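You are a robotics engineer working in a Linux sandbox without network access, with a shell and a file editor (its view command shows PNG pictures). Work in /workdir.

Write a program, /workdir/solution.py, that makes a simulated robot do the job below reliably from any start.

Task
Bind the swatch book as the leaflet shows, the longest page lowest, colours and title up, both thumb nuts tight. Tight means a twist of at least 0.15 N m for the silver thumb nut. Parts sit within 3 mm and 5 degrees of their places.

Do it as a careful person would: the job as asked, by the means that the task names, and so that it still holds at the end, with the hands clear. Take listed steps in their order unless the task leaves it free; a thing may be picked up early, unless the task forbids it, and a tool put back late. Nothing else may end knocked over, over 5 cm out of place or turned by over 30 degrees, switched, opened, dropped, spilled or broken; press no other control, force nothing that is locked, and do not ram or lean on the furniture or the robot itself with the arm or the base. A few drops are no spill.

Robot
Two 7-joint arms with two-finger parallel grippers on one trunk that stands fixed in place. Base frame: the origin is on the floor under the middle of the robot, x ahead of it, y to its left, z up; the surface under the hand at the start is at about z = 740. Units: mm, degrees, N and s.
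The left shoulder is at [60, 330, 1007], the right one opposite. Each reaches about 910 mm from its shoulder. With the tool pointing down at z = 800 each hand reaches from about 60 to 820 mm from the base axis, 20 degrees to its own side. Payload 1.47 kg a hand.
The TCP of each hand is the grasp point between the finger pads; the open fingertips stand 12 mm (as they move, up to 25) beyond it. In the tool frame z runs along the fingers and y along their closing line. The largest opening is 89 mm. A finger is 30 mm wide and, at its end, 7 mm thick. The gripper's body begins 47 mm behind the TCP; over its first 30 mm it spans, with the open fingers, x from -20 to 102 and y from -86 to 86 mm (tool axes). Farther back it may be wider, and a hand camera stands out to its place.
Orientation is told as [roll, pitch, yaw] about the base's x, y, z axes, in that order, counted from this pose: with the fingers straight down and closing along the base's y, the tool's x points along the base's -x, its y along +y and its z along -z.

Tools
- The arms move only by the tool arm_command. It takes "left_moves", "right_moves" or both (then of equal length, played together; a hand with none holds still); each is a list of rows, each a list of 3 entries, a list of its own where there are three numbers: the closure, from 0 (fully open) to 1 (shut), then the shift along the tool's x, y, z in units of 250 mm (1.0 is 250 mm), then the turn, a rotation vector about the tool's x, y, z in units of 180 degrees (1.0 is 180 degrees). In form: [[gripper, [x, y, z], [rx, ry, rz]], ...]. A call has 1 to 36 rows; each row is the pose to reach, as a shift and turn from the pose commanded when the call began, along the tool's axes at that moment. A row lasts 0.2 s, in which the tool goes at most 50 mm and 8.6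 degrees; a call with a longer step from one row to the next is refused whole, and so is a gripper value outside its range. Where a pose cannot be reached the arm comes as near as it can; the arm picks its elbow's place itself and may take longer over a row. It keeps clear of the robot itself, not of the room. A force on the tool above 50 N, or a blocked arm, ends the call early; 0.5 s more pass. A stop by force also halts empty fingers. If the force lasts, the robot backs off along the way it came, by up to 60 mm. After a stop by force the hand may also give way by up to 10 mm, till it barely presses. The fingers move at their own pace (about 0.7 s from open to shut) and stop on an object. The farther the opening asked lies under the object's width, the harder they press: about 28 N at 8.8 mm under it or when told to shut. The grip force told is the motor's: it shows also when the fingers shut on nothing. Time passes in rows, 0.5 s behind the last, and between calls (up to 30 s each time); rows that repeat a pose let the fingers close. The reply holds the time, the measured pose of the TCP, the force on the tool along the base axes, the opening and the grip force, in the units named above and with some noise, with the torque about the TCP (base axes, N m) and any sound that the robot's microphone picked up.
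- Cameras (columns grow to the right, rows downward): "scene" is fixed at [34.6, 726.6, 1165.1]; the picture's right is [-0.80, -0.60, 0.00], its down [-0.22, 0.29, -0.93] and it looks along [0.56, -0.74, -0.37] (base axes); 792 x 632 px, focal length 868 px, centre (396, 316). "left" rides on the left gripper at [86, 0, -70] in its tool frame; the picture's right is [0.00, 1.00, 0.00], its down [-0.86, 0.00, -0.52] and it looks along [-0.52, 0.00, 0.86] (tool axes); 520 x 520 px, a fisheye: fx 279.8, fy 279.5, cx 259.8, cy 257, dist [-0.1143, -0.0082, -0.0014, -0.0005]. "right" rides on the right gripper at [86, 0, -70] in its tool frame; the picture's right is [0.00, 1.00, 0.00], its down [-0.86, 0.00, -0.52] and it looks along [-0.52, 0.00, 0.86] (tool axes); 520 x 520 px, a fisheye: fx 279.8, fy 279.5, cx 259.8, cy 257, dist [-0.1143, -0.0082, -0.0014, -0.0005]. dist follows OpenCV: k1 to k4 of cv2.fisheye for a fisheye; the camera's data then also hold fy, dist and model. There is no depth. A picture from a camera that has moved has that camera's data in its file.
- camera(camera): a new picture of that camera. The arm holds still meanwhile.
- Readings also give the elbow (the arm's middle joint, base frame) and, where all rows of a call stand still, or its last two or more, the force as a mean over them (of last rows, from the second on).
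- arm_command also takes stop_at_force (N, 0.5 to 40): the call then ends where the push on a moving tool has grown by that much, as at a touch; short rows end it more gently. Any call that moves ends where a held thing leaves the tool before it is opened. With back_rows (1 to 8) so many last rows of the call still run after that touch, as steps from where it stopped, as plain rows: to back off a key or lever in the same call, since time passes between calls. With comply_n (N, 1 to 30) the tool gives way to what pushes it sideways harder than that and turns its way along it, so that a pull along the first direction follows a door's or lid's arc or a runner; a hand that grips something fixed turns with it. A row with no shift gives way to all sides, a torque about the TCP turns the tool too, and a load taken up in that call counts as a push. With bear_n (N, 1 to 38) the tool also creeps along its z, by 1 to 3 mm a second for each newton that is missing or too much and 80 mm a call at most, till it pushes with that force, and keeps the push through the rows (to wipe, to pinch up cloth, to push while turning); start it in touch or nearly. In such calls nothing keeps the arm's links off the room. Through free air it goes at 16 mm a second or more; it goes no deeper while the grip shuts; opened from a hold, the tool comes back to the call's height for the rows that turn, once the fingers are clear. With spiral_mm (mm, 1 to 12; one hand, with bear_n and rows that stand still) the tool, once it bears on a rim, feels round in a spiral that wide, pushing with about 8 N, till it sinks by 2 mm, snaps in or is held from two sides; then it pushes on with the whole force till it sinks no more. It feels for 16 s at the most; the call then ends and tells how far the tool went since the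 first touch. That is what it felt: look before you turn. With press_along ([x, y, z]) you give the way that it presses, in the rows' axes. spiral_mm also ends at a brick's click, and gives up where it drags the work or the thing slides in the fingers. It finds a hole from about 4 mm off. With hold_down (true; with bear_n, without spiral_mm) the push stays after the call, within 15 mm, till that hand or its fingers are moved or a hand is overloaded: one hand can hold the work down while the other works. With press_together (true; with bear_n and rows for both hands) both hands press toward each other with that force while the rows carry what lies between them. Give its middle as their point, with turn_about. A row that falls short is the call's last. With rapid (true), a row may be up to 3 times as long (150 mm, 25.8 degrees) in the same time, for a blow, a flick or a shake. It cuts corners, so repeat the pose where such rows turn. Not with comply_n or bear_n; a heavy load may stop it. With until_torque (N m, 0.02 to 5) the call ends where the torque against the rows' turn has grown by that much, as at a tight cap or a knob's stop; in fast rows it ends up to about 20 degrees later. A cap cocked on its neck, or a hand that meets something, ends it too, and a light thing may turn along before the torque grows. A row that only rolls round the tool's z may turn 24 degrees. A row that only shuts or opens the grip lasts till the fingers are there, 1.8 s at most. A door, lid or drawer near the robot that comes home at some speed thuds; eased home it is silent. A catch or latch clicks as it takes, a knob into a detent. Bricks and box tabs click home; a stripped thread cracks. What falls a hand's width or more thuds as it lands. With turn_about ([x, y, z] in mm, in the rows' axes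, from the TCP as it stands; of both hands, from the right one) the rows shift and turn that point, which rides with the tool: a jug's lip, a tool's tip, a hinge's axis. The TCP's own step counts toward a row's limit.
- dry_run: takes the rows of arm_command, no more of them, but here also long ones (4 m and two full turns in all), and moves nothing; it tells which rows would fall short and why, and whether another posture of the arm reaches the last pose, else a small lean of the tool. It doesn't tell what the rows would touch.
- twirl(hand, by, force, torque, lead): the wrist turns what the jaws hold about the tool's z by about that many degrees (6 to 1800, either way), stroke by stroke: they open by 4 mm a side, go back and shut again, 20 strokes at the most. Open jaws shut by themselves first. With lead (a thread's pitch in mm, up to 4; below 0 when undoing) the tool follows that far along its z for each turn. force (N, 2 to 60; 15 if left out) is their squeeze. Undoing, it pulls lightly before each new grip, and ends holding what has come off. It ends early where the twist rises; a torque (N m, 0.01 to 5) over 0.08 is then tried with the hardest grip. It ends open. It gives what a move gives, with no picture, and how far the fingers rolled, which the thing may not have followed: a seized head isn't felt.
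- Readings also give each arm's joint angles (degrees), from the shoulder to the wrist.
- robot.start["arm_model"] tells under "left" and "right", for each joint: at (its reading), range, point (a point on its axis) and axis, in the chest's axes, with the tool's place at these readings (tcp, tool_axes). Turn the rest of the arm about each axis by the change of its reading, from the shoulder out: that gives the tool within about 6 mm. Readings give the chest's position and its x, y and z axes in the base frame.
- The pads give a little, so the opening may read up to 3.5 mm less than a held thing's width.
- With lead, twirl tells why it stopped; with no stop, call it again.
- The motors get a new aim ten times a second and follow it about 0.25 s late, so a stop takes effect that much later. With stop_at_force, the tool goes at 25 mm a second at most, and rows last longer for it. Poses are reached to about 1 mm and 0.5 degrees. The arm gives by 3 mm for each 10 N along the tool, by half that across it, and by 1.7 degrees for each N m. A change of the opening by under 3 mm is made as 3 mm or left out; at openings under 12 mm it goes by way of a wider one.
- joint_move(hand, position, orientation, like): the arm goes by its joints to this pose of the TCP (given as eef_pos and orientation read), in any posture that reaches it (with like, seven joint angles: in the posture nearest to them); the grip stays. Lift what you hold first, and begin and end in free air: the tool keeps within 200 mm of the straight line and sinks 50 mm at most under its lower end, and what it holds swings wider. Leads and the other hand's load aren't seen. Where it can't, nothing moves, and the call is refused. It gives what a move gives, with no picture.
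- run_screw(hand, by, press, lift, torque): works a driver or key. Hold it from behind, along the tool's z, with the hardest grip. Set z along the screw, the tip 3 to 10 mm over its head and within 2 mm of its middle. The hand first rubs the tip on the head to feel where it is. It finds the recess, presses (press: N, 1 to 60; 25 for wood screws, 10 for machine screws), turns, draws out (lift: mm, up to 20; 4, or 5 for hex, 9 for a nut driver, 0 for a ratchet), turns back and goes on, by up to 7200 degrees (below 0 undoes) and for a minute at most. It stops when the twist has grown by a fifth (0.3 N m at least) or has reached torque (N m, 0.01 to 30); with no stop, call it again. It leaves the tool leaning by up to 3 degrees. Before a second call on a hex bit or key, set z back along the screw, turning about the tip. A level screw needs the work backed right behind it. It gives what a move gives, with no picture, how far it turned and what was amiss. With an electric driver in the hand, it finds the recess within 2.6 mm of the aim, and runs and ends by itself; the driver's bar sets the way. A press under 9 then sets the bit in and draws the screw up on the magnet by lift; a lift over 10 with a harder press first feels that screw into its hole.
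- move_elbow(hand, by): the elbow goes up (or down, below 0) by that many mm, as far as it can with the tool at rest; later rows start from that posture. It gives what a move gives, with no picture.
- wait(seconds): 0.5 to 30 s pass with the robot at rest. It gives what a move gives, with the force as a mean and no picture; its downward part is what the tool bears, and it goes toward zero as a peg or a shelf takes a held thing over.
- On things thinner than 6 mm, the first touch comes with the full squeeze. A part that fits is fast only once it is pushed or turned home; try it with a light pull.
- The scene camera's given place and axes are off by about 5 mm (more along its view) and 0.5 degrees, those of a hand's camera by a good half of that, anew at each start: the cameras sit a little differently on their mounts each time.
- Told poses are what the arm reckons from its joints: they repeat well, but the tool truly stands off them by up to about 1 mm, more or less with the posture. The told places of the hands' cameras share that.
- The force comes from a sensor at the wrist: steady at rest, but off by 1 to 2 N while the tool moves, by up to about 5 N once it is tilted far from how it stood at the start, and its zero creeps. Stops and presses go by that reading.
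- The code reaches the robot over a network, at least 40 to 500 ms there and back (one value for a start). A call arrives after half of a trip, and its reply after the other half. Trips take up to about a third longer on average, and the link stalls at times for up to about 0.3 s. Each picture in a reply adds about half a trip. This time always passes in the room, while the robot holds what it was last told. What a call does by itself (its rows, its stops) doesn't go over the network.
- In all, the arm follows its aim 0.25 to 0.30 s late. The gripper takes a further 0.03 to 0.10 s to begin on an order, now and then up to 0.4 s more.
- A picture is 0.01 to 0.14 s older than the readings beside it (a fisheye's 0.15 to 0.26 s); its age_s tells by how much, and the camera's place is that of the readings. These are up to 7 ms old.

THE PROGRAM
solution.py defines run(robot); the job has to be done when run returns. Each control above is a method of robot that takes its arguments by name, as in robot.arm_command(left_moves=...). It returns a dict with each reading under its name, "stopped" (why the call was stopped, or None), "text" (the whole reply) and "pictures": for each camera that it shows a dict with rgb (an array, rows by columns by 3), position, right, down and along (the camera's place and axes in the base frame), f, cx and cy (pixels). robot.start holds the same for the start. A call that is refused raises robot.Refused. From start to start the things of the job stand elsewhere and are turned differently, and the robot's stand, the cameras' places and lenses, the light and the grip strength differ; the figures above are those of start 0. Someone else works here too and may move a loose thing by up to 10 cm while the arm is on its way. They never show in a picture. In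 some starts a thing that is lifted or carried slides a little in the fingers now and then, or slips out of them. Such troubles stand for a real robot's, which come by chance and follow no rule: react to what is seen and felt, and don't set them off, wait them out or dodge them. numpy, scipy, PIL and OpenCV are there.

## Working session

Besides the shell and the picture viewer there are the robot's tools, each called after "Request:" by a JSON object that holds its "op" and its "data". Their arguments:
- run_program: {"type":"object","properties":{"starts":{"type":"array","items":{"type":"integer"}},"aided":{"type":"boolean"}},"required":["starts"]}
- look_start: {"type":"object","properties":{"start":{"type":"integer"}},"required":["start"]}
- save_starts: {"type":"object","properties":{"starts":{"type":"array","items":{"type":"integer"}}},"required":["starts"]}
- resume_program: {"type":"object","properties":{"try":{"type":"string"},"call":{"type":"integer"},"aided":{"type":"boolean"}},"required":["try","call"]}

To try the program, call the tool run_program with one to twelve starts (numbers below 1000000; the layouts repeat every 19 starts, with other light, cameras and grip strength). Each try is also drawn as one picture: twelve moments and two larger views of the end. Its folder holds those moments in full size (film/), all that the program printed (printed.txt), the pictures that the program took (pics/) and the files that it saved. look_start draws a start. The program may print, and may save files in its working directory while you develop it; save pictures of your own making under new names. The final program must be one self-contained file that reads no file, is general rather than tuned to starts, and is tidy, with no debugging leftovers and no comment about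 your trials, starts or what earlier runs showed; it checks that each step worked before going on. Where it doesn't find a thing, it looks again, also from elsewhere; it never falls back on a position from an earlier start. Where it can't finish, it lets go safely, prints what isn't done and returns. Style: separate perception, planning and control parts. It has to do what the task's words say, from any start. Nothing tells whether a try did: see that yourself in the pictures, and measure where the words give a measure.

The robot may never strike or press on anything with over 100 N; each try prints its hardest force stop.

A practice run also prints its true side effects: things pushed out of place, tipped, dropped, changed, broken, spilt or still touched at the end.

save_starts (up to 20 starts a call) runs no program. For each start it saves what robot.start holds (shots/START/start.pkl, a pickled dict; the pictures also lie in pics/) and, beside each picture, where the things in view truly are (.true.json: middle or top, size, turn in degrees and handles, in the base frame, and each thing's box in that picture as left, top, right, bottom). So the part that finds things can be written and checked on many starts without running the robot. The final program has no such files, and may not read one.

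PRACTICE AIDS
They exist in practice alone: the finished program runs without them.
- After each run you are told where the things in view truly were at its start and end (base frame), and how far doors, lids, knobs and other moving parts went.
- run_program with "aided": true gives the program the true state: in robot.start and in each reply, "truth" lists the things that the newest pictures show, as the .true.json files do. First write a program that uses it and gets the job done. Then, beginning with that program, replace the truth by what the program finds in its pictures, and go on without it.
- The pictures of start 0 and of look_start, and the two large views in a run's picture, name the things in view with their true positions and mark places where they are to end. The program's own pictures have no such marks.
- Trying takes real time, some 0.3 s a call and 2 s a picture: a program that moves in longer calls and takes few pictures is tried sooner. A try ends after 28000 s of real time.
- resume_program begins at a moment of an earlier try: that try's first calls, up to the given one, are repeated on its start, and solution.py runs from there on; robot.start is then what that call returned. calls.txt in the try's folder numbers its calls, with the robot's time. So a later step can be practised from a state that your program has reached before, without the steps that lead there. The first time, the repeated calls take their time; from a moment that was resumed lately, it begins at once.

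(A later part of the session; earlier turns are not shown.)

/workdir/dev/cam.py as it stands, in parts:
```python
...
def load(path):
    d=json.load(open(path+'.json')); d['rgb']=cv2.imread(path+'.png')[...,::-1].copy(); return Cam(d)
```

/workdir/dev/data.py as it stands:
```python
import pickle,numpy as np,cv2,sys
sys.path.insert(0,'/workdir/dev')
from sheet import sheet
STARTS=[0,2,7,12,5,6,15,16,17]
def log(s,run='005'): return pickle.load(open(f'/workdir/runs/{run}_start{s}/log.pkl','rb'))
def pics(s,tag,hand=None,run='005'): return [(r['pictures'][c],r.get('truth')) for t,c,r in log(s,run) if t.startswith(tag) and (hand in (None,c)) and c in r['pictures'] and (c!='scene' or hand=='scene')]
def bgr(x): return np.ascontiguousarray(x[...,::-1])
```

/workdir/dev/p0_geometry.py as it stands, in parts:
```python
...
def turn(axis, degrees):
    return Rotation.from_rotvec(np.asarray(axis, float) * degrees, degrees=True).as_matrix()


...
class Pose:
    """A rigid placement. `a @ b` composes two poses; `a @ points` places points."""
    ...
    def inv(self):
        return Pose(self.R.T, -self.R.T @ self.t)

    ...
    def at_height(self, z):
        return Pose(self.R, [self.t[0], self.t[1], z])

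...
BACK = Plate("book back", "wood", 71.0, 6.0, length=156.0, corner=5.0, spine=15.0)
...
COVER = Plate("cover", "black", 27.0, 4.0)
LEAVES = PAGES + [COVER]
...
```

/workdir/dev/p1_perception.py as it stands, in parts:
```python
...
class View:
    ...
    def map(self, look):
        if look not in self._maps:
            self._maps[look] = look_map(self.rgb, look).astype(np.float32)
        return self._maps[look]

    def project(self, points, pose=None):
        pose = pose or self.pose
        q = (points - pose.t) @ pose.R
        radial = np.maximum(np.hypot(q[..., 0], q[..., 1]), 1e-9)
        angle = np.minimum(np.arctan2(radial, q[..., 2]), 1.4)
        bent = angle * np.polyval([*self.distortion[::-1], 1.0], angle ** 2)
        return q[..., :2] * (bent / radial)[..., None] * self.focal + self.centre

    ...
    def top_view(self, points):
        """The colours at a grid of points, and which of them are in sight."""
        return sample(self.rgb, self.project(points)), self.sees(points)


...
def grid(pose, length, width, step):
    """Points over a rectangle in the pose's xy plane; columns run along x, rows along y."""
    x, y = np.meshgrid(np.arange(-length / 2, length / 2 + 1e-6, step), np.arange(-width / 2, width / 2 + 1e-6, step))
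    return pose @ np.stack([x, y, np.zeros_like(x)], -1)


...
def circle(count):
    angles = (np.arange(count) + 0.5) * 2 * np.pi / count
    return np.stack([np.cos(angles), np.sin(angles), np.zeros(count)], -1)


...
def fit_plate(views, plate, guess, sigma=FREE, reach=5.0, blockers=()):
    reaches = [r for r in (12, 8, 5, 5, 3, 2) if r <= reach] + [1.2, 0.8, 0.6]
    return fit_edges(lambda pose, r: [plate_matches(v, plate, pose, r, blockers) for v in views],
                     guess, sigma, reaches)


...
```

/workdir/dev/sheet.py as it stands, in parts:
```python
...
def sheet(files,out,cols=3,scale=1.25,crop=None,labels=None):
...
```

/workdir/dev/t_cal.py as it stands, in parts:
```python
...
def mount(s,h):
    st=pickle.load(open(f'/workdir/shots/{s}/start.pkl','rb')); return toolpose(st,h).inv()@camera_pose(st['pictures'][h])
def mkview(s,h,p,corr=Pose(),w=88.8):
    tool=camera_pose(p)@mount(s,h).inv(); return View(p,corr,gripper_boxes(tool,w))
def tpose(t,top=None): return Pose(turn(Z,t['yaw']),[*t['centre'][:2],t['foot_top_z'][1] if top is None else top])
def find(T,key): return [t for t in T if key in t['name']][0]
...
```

View /workdir/v/a.png

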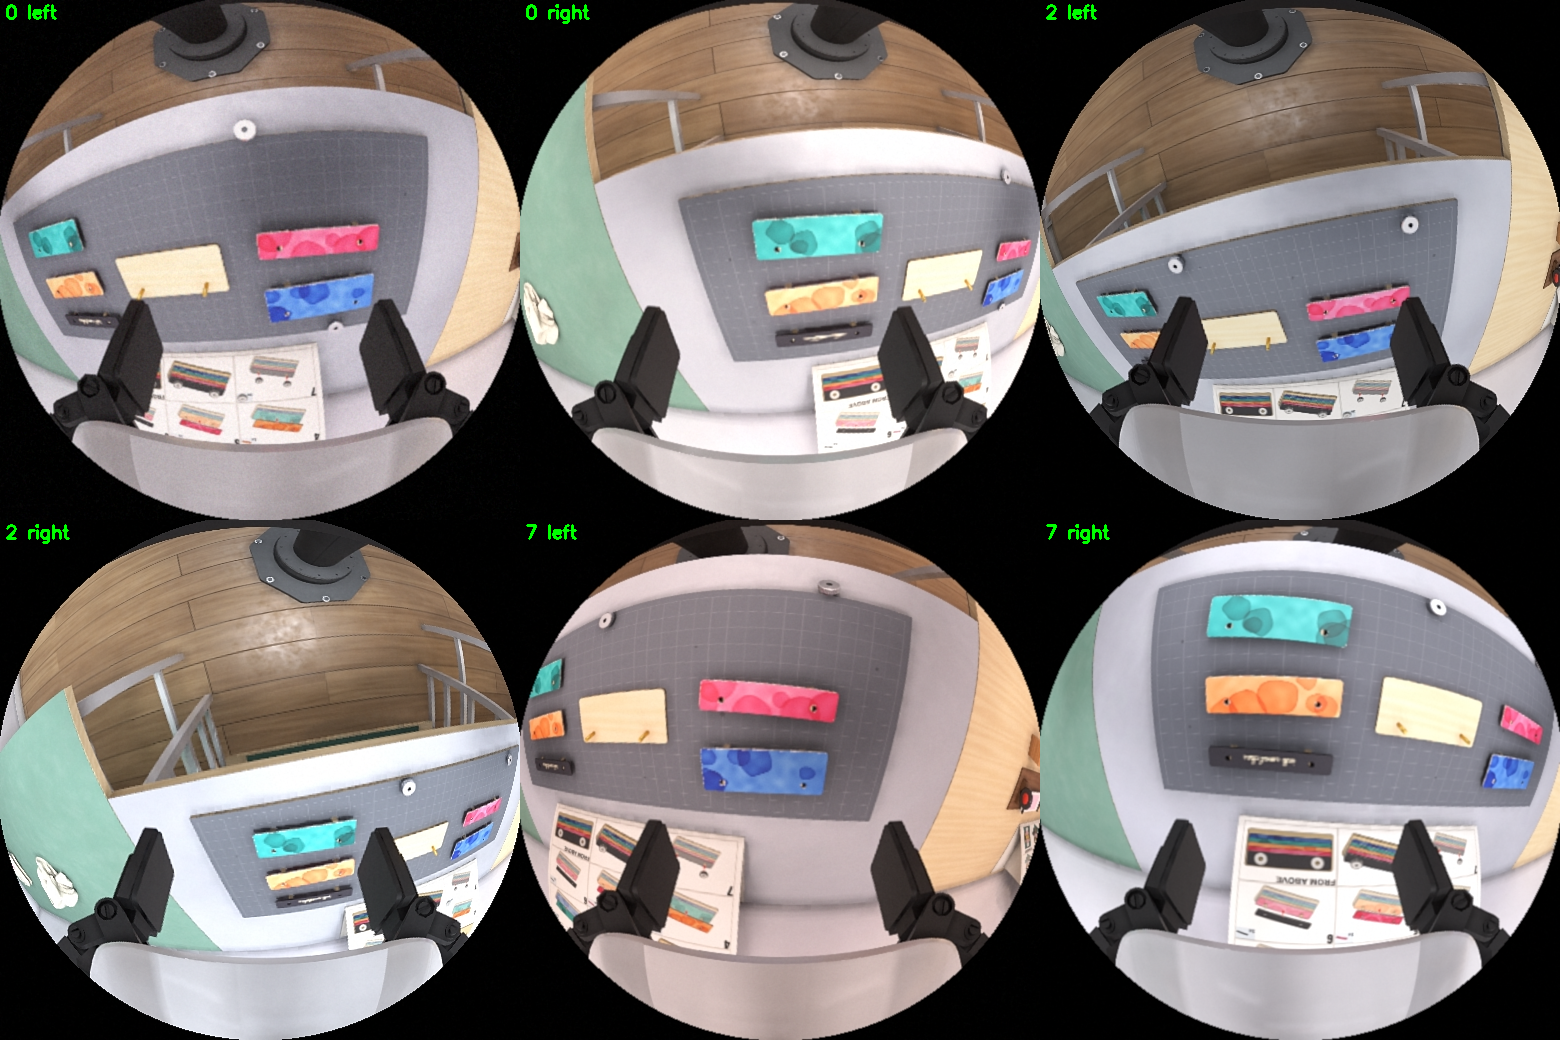

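```bash
cd /workdir; cat > dev/t_lay.py <<'E'
exec(open('/workdir/dev/t_cal.py').read().split("if __name__")[0])
import json,glob
SH={'left':np.array([60,330.]),'right':np.array([60,-330.])}
def truth(s):
    T=[]
    for f in sorted(glob.glob(f'/workdir/shots/{s}/pics/*true.json')):
        for t in json.load(open(f))['things']:
            if not any(t['name']==u['name'] and t['centre']==u['centre'] for u in T): T.append(t)
    return T
if __name__=='__main__':
  for s in range(19):
    T=truth(s); b=tpose(find(T,'back'),754); d=lambda h,p:int(np.linalg.norm(SH[h]-np.array(p)[:2]))
    out=f"{s:2d} yaw{b.yaw:5.0f} book L/R {d('left',b@[0,22,0])}/{d('right',b@[0,22,0])} posts {d('left',b@[-50,20,0])}/{d('right',b@[50,20,0])} "
    out+='leaves '+' '.join(str(d(h,find(T,k)['centre'])) for h,k in (('left','blue'),('right','teal'),('right','orange'),('left','pink'),('right','cover')))
    for t in T:
        if 'nut' in t['name']:
            c=np.array(t['centre']); gaps=[]
            for k,pl in zip(('blue','teal','orange','pink','cover','back'),LEAVES+[BACK]):
                q=tpose(find(T,k)).inv()@c; gaps.append(np.hypot(max(abs(q[0])-15,0),max(abs(q[1])-pl.width/2,0))-12)
            q=b.inv()@c
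            out+=f" | nut u{-q[0]:5.0f} n{q[1]:5.0f} {d('left',c)}/{d('right',c)} gap {min(gaps):.0f}"
    print(out)
  print([ (t['name'],t['size']) for t in T])
E
python dev/t_lay.py
```

```text
 0 yaw  -82 book L/R 596/670 posts 568/646 leaves 554 489 576 467 654 | nut u  222 n  127 611/881 gap 22 | nut u  131 n -164 369/606 gap 121
 1 yaw  -77 book L/R 635/725 posts 606/705 leaves 586 559 649 500 728 | nut u   82 n   74 638/807 gap 66 | nut u  149 n  -78 471/712 gap 38Traceback (most recent call last):
  File "/workdir/dev/t_lay.py", line 12, in <module>
    T=truth(s); b=tpose(find(T,'back'),754); d=lambda h,p:int(np.linalg.norm(SH[h]-np.array(p)[:2]))
                        ~~~~^^^^^^^^^^
  File "<string>", line 13, in find
IndexError: list index out of range
```

```bash
cd /workdir; cat > dev/t_title.py <<'E'
exec(open('/workdir/dev/t_cal.py').read().split("if __name__")[0])
C=pickle.load(open('/workdir/dev/corr.pkl','rb'))
st=0.25
items=[]
for s in STARTS:
    corr=Pose(*C[s,'right'])
    for tag in ('low black','high black'):
        p,T=pics(s,tag,'right')[0]; v=mkview(s,'right',p,corr); g=tpose(find(T,'cover'),763)
        f=fit_plate([v],COVER,g,(20,20,.1,.1,.1,10)); items.append([v,f.pose,tag])
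def rect(v,pose,L=164,W=41):
    rgb,_=v.top_view(grid(pose,L,W,st)); return rgb
def norm(x): lo,hi=np.percentile(x,[30,98]); return ((x-lo)/(hi-lo)).astype(np.float32)
ref=norm(rect(*items[0][:2],76,18).mean(-1))
for it in range(4):
    acc=[]
    for item in items:
        im=norm(rect(*item[:2],76,18).mean(-1)); W=np.eye(2,3,dtype=np.float32)
        cc,W=cv2.findTransformECC(ref,im,W,cv2.MOTION_EUCLIDEAN,(3,50,1e-5),None,5)
        c=np.array([38,9])/st; d=(W@[*c,1]-c)*st; a=np.degrees(np.arctan2(W[1,0],W[0,0]))
        item[1]=item[1]@Pose(turn(Z,a),[*d,0])
        if it==0: print(item[2],d,round(a,2),round(cc,2))
        if item[2].startswith('low'): acc.append(norm(rect(*item[:2],76,18).mean(-1)))
    ref=np.mean(acc,0).astype(np.float32)
full=np.mean([rect(*i[:2])/np.median(rect(*i[:2]))*80 for i in items if i[2].startswith('low')],0)
pickle.dump((ref,full,[(i[1].R,i[1].t) for i in items]),open('/workdir/dev/title.pkl','wb'))
im=cv2.resize(np.clip(full*1.5,0,255).astype(np.uint8)[::-1,:,::-1],None,fx=2,fy=2,interpolation=cv2.INTER_CUBIC)
def px(x,y): return (int(round(((x+82)/st+.5)*2*16)),int(round(((20.5-y)/st+.5)*2*16)))
im2=im.copy()
cv2.rectangle(im2,px(-75,13.5),px(75,-13.5),(0,255,0),1,16,4)
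for x in (-50,50): cv2.circle(im2,px(x,.5),int(3.7/st*2*16),(0,255,0),1,16,4)
cv2.imwrite('/workdir/v/a.png',np.vstack([im,im2]))
E
python dev/t_title.py
```

```text
low black [-0. -0.] 0.0 1.0
high black [-0.12  0.01] -0.14 0.93
low black [-0.11  0.31] 0.02 0.99
high black [-0.37  0.19] -0.19 0.91
low black [-0.03 -0.  ] -0.1 0.99
high black [-0.4   0.08] -0.27 0.92
low black [-0.02  0.02] -0.07 1.0
high black [-0.26 -0.1 ] -0.29 0.92
low black [-0.25 -0.01] 0.1 0.99
high black [-0.47 -0.12] -0.15 0.92
low black [-0.26 -0.17] -0.13 0.99
high black [-0.26  0.01] -0.31 0.9
low black [0.34 0.05] -0.11 0.99
high black [-0.26 -0.13] -0.13 0.93
low black [0.2  0.13] -0.06 0.99
high black [-0.33  0.04] -0.24 0.92
low black [-0.04  0.06] -0.18 0.99
high black [-0.14  0.1 ] -0.17 0.91
```

View /workdir/v/a.png

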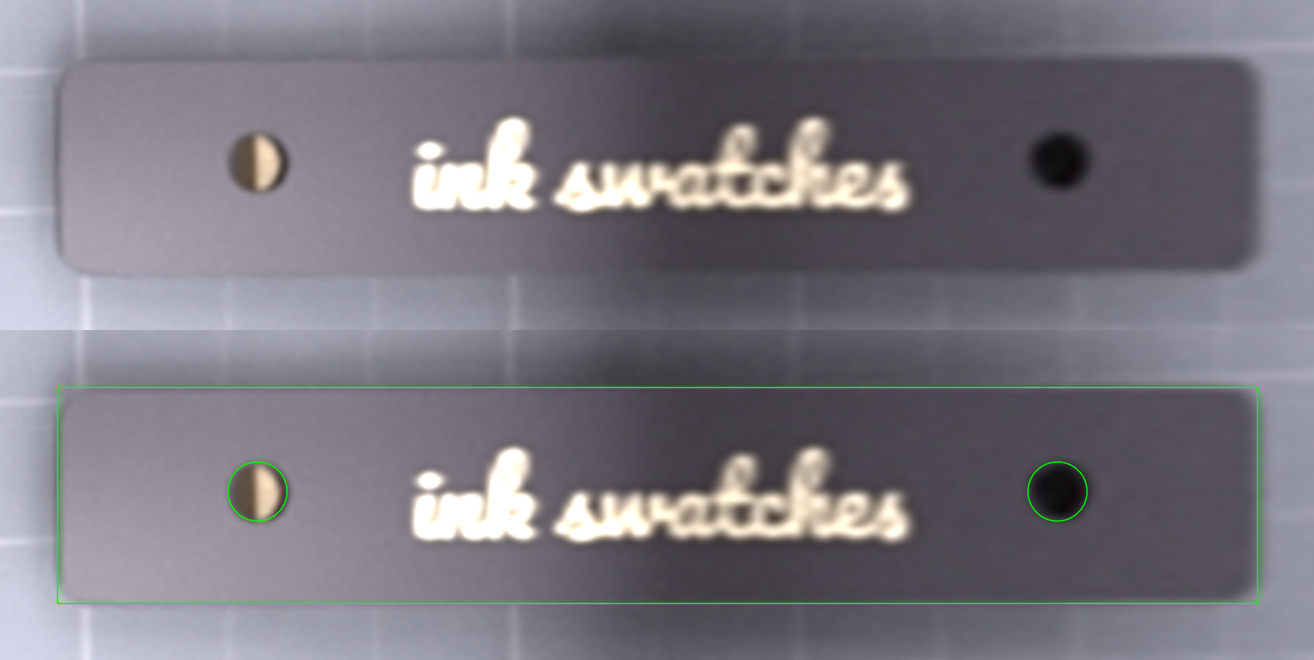

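```bash
cd /workdir; python - <<'E'
import pickle,numpy as np,cv2
from scipy.ndimage import map_coordinates,gaussian_filter
ref,full,_=pickle.load(open('dev/title.pkl','rb'))
L=full.mean(-1); bg=cv2.morphologyEx(L.astype(np.float32),cv2.MORPH_OPEN,np.ones((45,9),np.uint8)); bg=gaussian_filter(bg,4)
T=np.clip((L-bg-8)/(np.percentile(L[60:105,210:450],98)-bg-8),0,1)
T=gaussian_filter(T,0.8)
xs=np.arange(-33.5,34); ys=np.arange(7.5,-8,-1)
X,Y=np.meshgrid(xs+0.2,ys-0.1)
v=map_coordinates(T,[(Y+20.5)/.25,(X+82)/.25],order=1)
ch='.:+#'
for r in v: print('    "'+''.join(ch[int(np.clip(round(x*3.2),0,3))] for x in r)+'",')
E
sed -i "s/T=truth(s); b=tpose(find(T,'back'),754)/T=truth(s); b=backpose(T)/" dev/t_lay.py
python - <<'E'
s=open('/workdir/dev/t_lay.py').read()
s=s.replace("if __name__=='__main__':","""def backpose(T):
    try: return tpose(find(T,'back'),754)
    except IndexError:
        b=tpose(find(T,'blue')); g=Pose(turn(Z,b.yaw-2),b.t); return Pose(g.R,g@[210,-7,0]).at_height(754)
if __name__=='__main__':""").replace("q=tpose(find(T,k)).inv()@c;","q=(b if k=='back' else tpose(find(T,k))).inv()@c;")
open('/workdir/dev/t_lay.py','w').write(s)
E
python dev/t_lay.py
```

```text
    "....................................................................",
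    "....................................................................",
    "..............:++...................................:::.............",
    "..............+#+:.........................:::.....::::.............",
    ".............:++::........................::::.....::::.............",
    "....:+:......++++:........................::::....::::..............",
    "....+#:.....:+++:.........................:::.....::::..............",
    ".....:....:.:##+:.......:................::+::....:+::....:.........",
    "...:++:#++#+:####+:....++..+:::::::.:++:::+++::++::+:+::::++:.::....",
    "...:#+:####+:##+##:...:++..+::++:++:::::::::.::::::+::::::::::+:....",
    "...:#++###++:##+++....+#+::+++++:+++::::.::..:::..:+:::::+::::++:...",
    "...:#+##++#+#####:...:+++++++++++:::::::::+:::+:::++::::++:::::++...",
    "...:####++####++##:..:++##++++:++..:++:+:::++::++++:.:++++++::++:...",
    "....::::..::.:..::.....:+:................................:...::....",
    "....................................................................",
    "....................................................................",
 0 yaw  -82 book L/R 596/670 posts 568/646 leaves 554 489 576 467 654 | nut u  222 n  127 611/881 gap 22 | nut u  131 n -164 369/606 gap 121
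 1 yaw  -77 book L/R 635/725 posts 606/705 leaves 586 559 649 500 728 | nut u   82 n   74 638/807 gap 66 | nut u  149 n  -78 471/712 gap 38
 2 yaw  -77 book L/R 746/826 posts 720/810 leaves 647 618 707 561 787 | nut u  288 n -194 434/788 gap 100 | nut u  -27 n -203 585/606 gap 136
 3 yaw  -97 book L/R 573/507 posts 544/474 leaves 525 303 388 439 464 | nut u  329 n  -73 374/717 gap 105 | nut u  -27 n   96 649/551 gap 50
 4 yaw  -79 book L/R 622/694 posts 593/673 leaves 573 524 613 487 692 | nut u  -64 n  -83 586/572 gap 56 | nut u   68 n  137 687/826 gap 102
 5 yaw  -83 book L/R 569/640 posts 540/613 leaves 522 454 541 436 619 | nut u   88 n -121 401/582 gap 101 | nut u  169 n -157 328/621 gap 100
 6 yaw  -98 book L/R 721/657 posts 699/631 leaves 701 470 557 611 634 | nut u   32 n   67 750/712 gap 24 | nut u   52 n  -96 592/593 gap 59
 7 yaw  -94 book L/R 546/518 posts 516/485 leaves 499 310 393 412 469 | nut u  255 n -163 264/626 gap 116 | nut u  -18 n -146 436/390 gap 99
 8 yaw  -76 book L/R 596/711 posts 567/690 leaves 548 542 632 462 711 | nut u  138 n  132 632/873 gap 50 | nut u    6 n  122 678/806 gap 74
 9 yaw  -77 book L/R 540/662 posts 510/638 leaves 491 481 569 405 647 | nut u  277 n  -82 332/763 gap 62 | nut u  -65 n   86 630/692 gap 59
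10 yaw  -84 book L/R 520/558 posts 487/530 leaves 455 366 453 371 530 | nut u   13 n  -97 427/474 gap 50 | nut u  -87 n  -71 522/432 gap 68
11 yaw -100 book L/R 714/631 posts 692/603 leaves 693 441 526 605 604 | nut u   69 n -125 551/562 gap 93 | nut u   92 n  122 775/765 gap 88
12 yaw  -79 book L/R 555/696 posts 529/670 leaves 522 509 595 434 673 | nut u   12 n -164 400/553 gap 116 | nut u  217 n  130 585/909 gap 26
13 yaw  -90 book L/R 560/548 posts 529/518 leaves 505 353 439 420 517 | nut u   15 n  129 640/645 gap 82 | nut u  -54 n -110 503/410 gap 72
14 yaw  -92 book L/R 646/613 posts 619/587 leaves 605 429 516 518 594 | nut u  301 n -150 379/711 gap 123 | nut u  135 n -130 447/585 gap 86
15 yaw  -88 book L/R 533/549 posts 502/519 leaves 478 351 436 392 513 | nut u  281 n  -85 314/694 gap 66 | nut u   62 n  -77 417/518 gap 50
16 yaw  -78 book L/R 626/714 posts 598/693 leaves 578 547 636 492 715 | nut u   72 n   87 646/803 gap 64 | nut u  -87 n  -72 612/594 gap 69
17 yaw  -86 book L/R 611/680 posts 586/653 leaves 582 490 576 493 653 | nut u    5 n -111 496/574 gap 63 | nut u  -80 n   77 699/691 gap 65
18 yaw  -90 book L/R 660/630 posts 633/605 leaves 617 452 540 530 619 | nut u  207 n  -81 476/678 gap 26 | nut u  -69 n -129 588/464 gap 96
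[('blue swatch page', [150.0, 59.0, 3.0]), ('teal swatch page', [150.0, 51.0, 3.0]), ('orange swatch page', [150.0, 43.0, 3.0]), ('pink swatch page', [150.0, 35.0, 3.0]), ('black book cover', [150.0, 27.0, 4.0]), ('silver thumb nut', [24.0, 24.0, 14.0]), ('silver thumb nut', [24.0, 24.0, 14.0]), ('swatch book back', [156.0, 71.0, 31.0]), ('grey project board', [720.0, 300.0, 19.0])]
```

```bash
cd /workdir; python - <<'E'
import pickle,numpy as np,cv2
from scipy.ndimage import map_coordinates,gaussian_filter,gaussian_filter1d,maximum_filter1d
ref,full,_=pickle.load(open('dev/title.pkl','rb'))
L=full.mean(-1)
bg=np.r_[L[46:52],L[112:120]].mean(0); bg=gaussian_filter1d(bg,4)
T=L-bg
gain=gaussian_filter1d(maximum_filter1d(T[52:112].max(0),41),20)
T=T/np.maximum(gain,60); T=T+1.0*(T-gaussian_filter(T,3))*np.clip((np.arange(T.shape[1])-200)/150,0,1.3)
T=gaussian_filter(T,0.8)
xs=np.arange(-32.5,33); ys=np.arange(6.5,-7,-1)
X,Y=np.meshgrid(xs+0.2,ys-0.1)
v=map_coordinates(T,[(Y+20.5)/.25,(X+82)/.25],order=1)
ch='.:+#'
txt=''.join('    "'+''.join(ch[int(np.clip(round(x*3.2-0.1),0,3))] for x in r)+'",\n' for r in v); print(txt); open('dev/title.txt','w').write(txt)
E
cat > dev/t_nut0.py <<'E'
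exec(open('/workdir/dev/t_cal.py').read().split("if __name__")[0])
C=pickle.load(open('/workdir/dev/corr.pkl','rb'))
ims=[];lab=[]
for s in STARTS[:6]:
    for h in ('left','right'):
      for tag in ('nut a','nut b'):
        for p,T in pics(s,tag,h):
            v=mkview(s,h,p,Pose(*C[s,h])); tool=v.told@mount(s,h).inv()
            N=[t for t in T if 'nut' in t['name']]
            t=min(N,key=lambda t:np.linalg.norm(np.array(t['centre'])[:2]-tool.t[:2]))
            c=v.project(np.array(t['centre'],float)); ims.append(cv2.getRectSubPix(bgr(p['rgb']),(90,90),tuple(map(float,c)))); lab.append(f"{s}{h[0]} {tag[-1]} t{t['tilt']}")
sheet(ims,'/workdir/v/a.png',8,2.1,labels=lab)
E
python dev/t_nut0.py
```

```text
    "..................................................................",
    ".............:++...................................+#:............",
    ".............+#+:.........................+#+.....:##+............",
    "............:++::........................:+++.....+++:............",
    "...:+:......++++:........................++::....:+++:............",
    "...+#:......+++:.........................++::....:#++.............",
    "....:......:##+:.......:................:##+:..:.:#+:....::...:...",
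    "..:++:+++#+:#####:....++..+::++:++.:###+####++##++#+##::###:.##:..",
    "..:#+:####+:#+++#:...:#+..++:++:#++++++.:+:.:+++++#+#+:++++::##...",
    "..:#+:##++::##+++....+##:.+++#+:+##+::+.:+..:+...+#++::+#+::+##+..",
    "..:#++#+++++#+##:...:+:+++##+##+:.++:+++##+:+#+:+##:+++##::+++##:.",
    "..:####::####++##:..+++#####+:#+..:##+##:+#########:+#######+###:.",
    "...::::..::.:..::.....:+:................................:...:+:..",
    "..................................................................",
```

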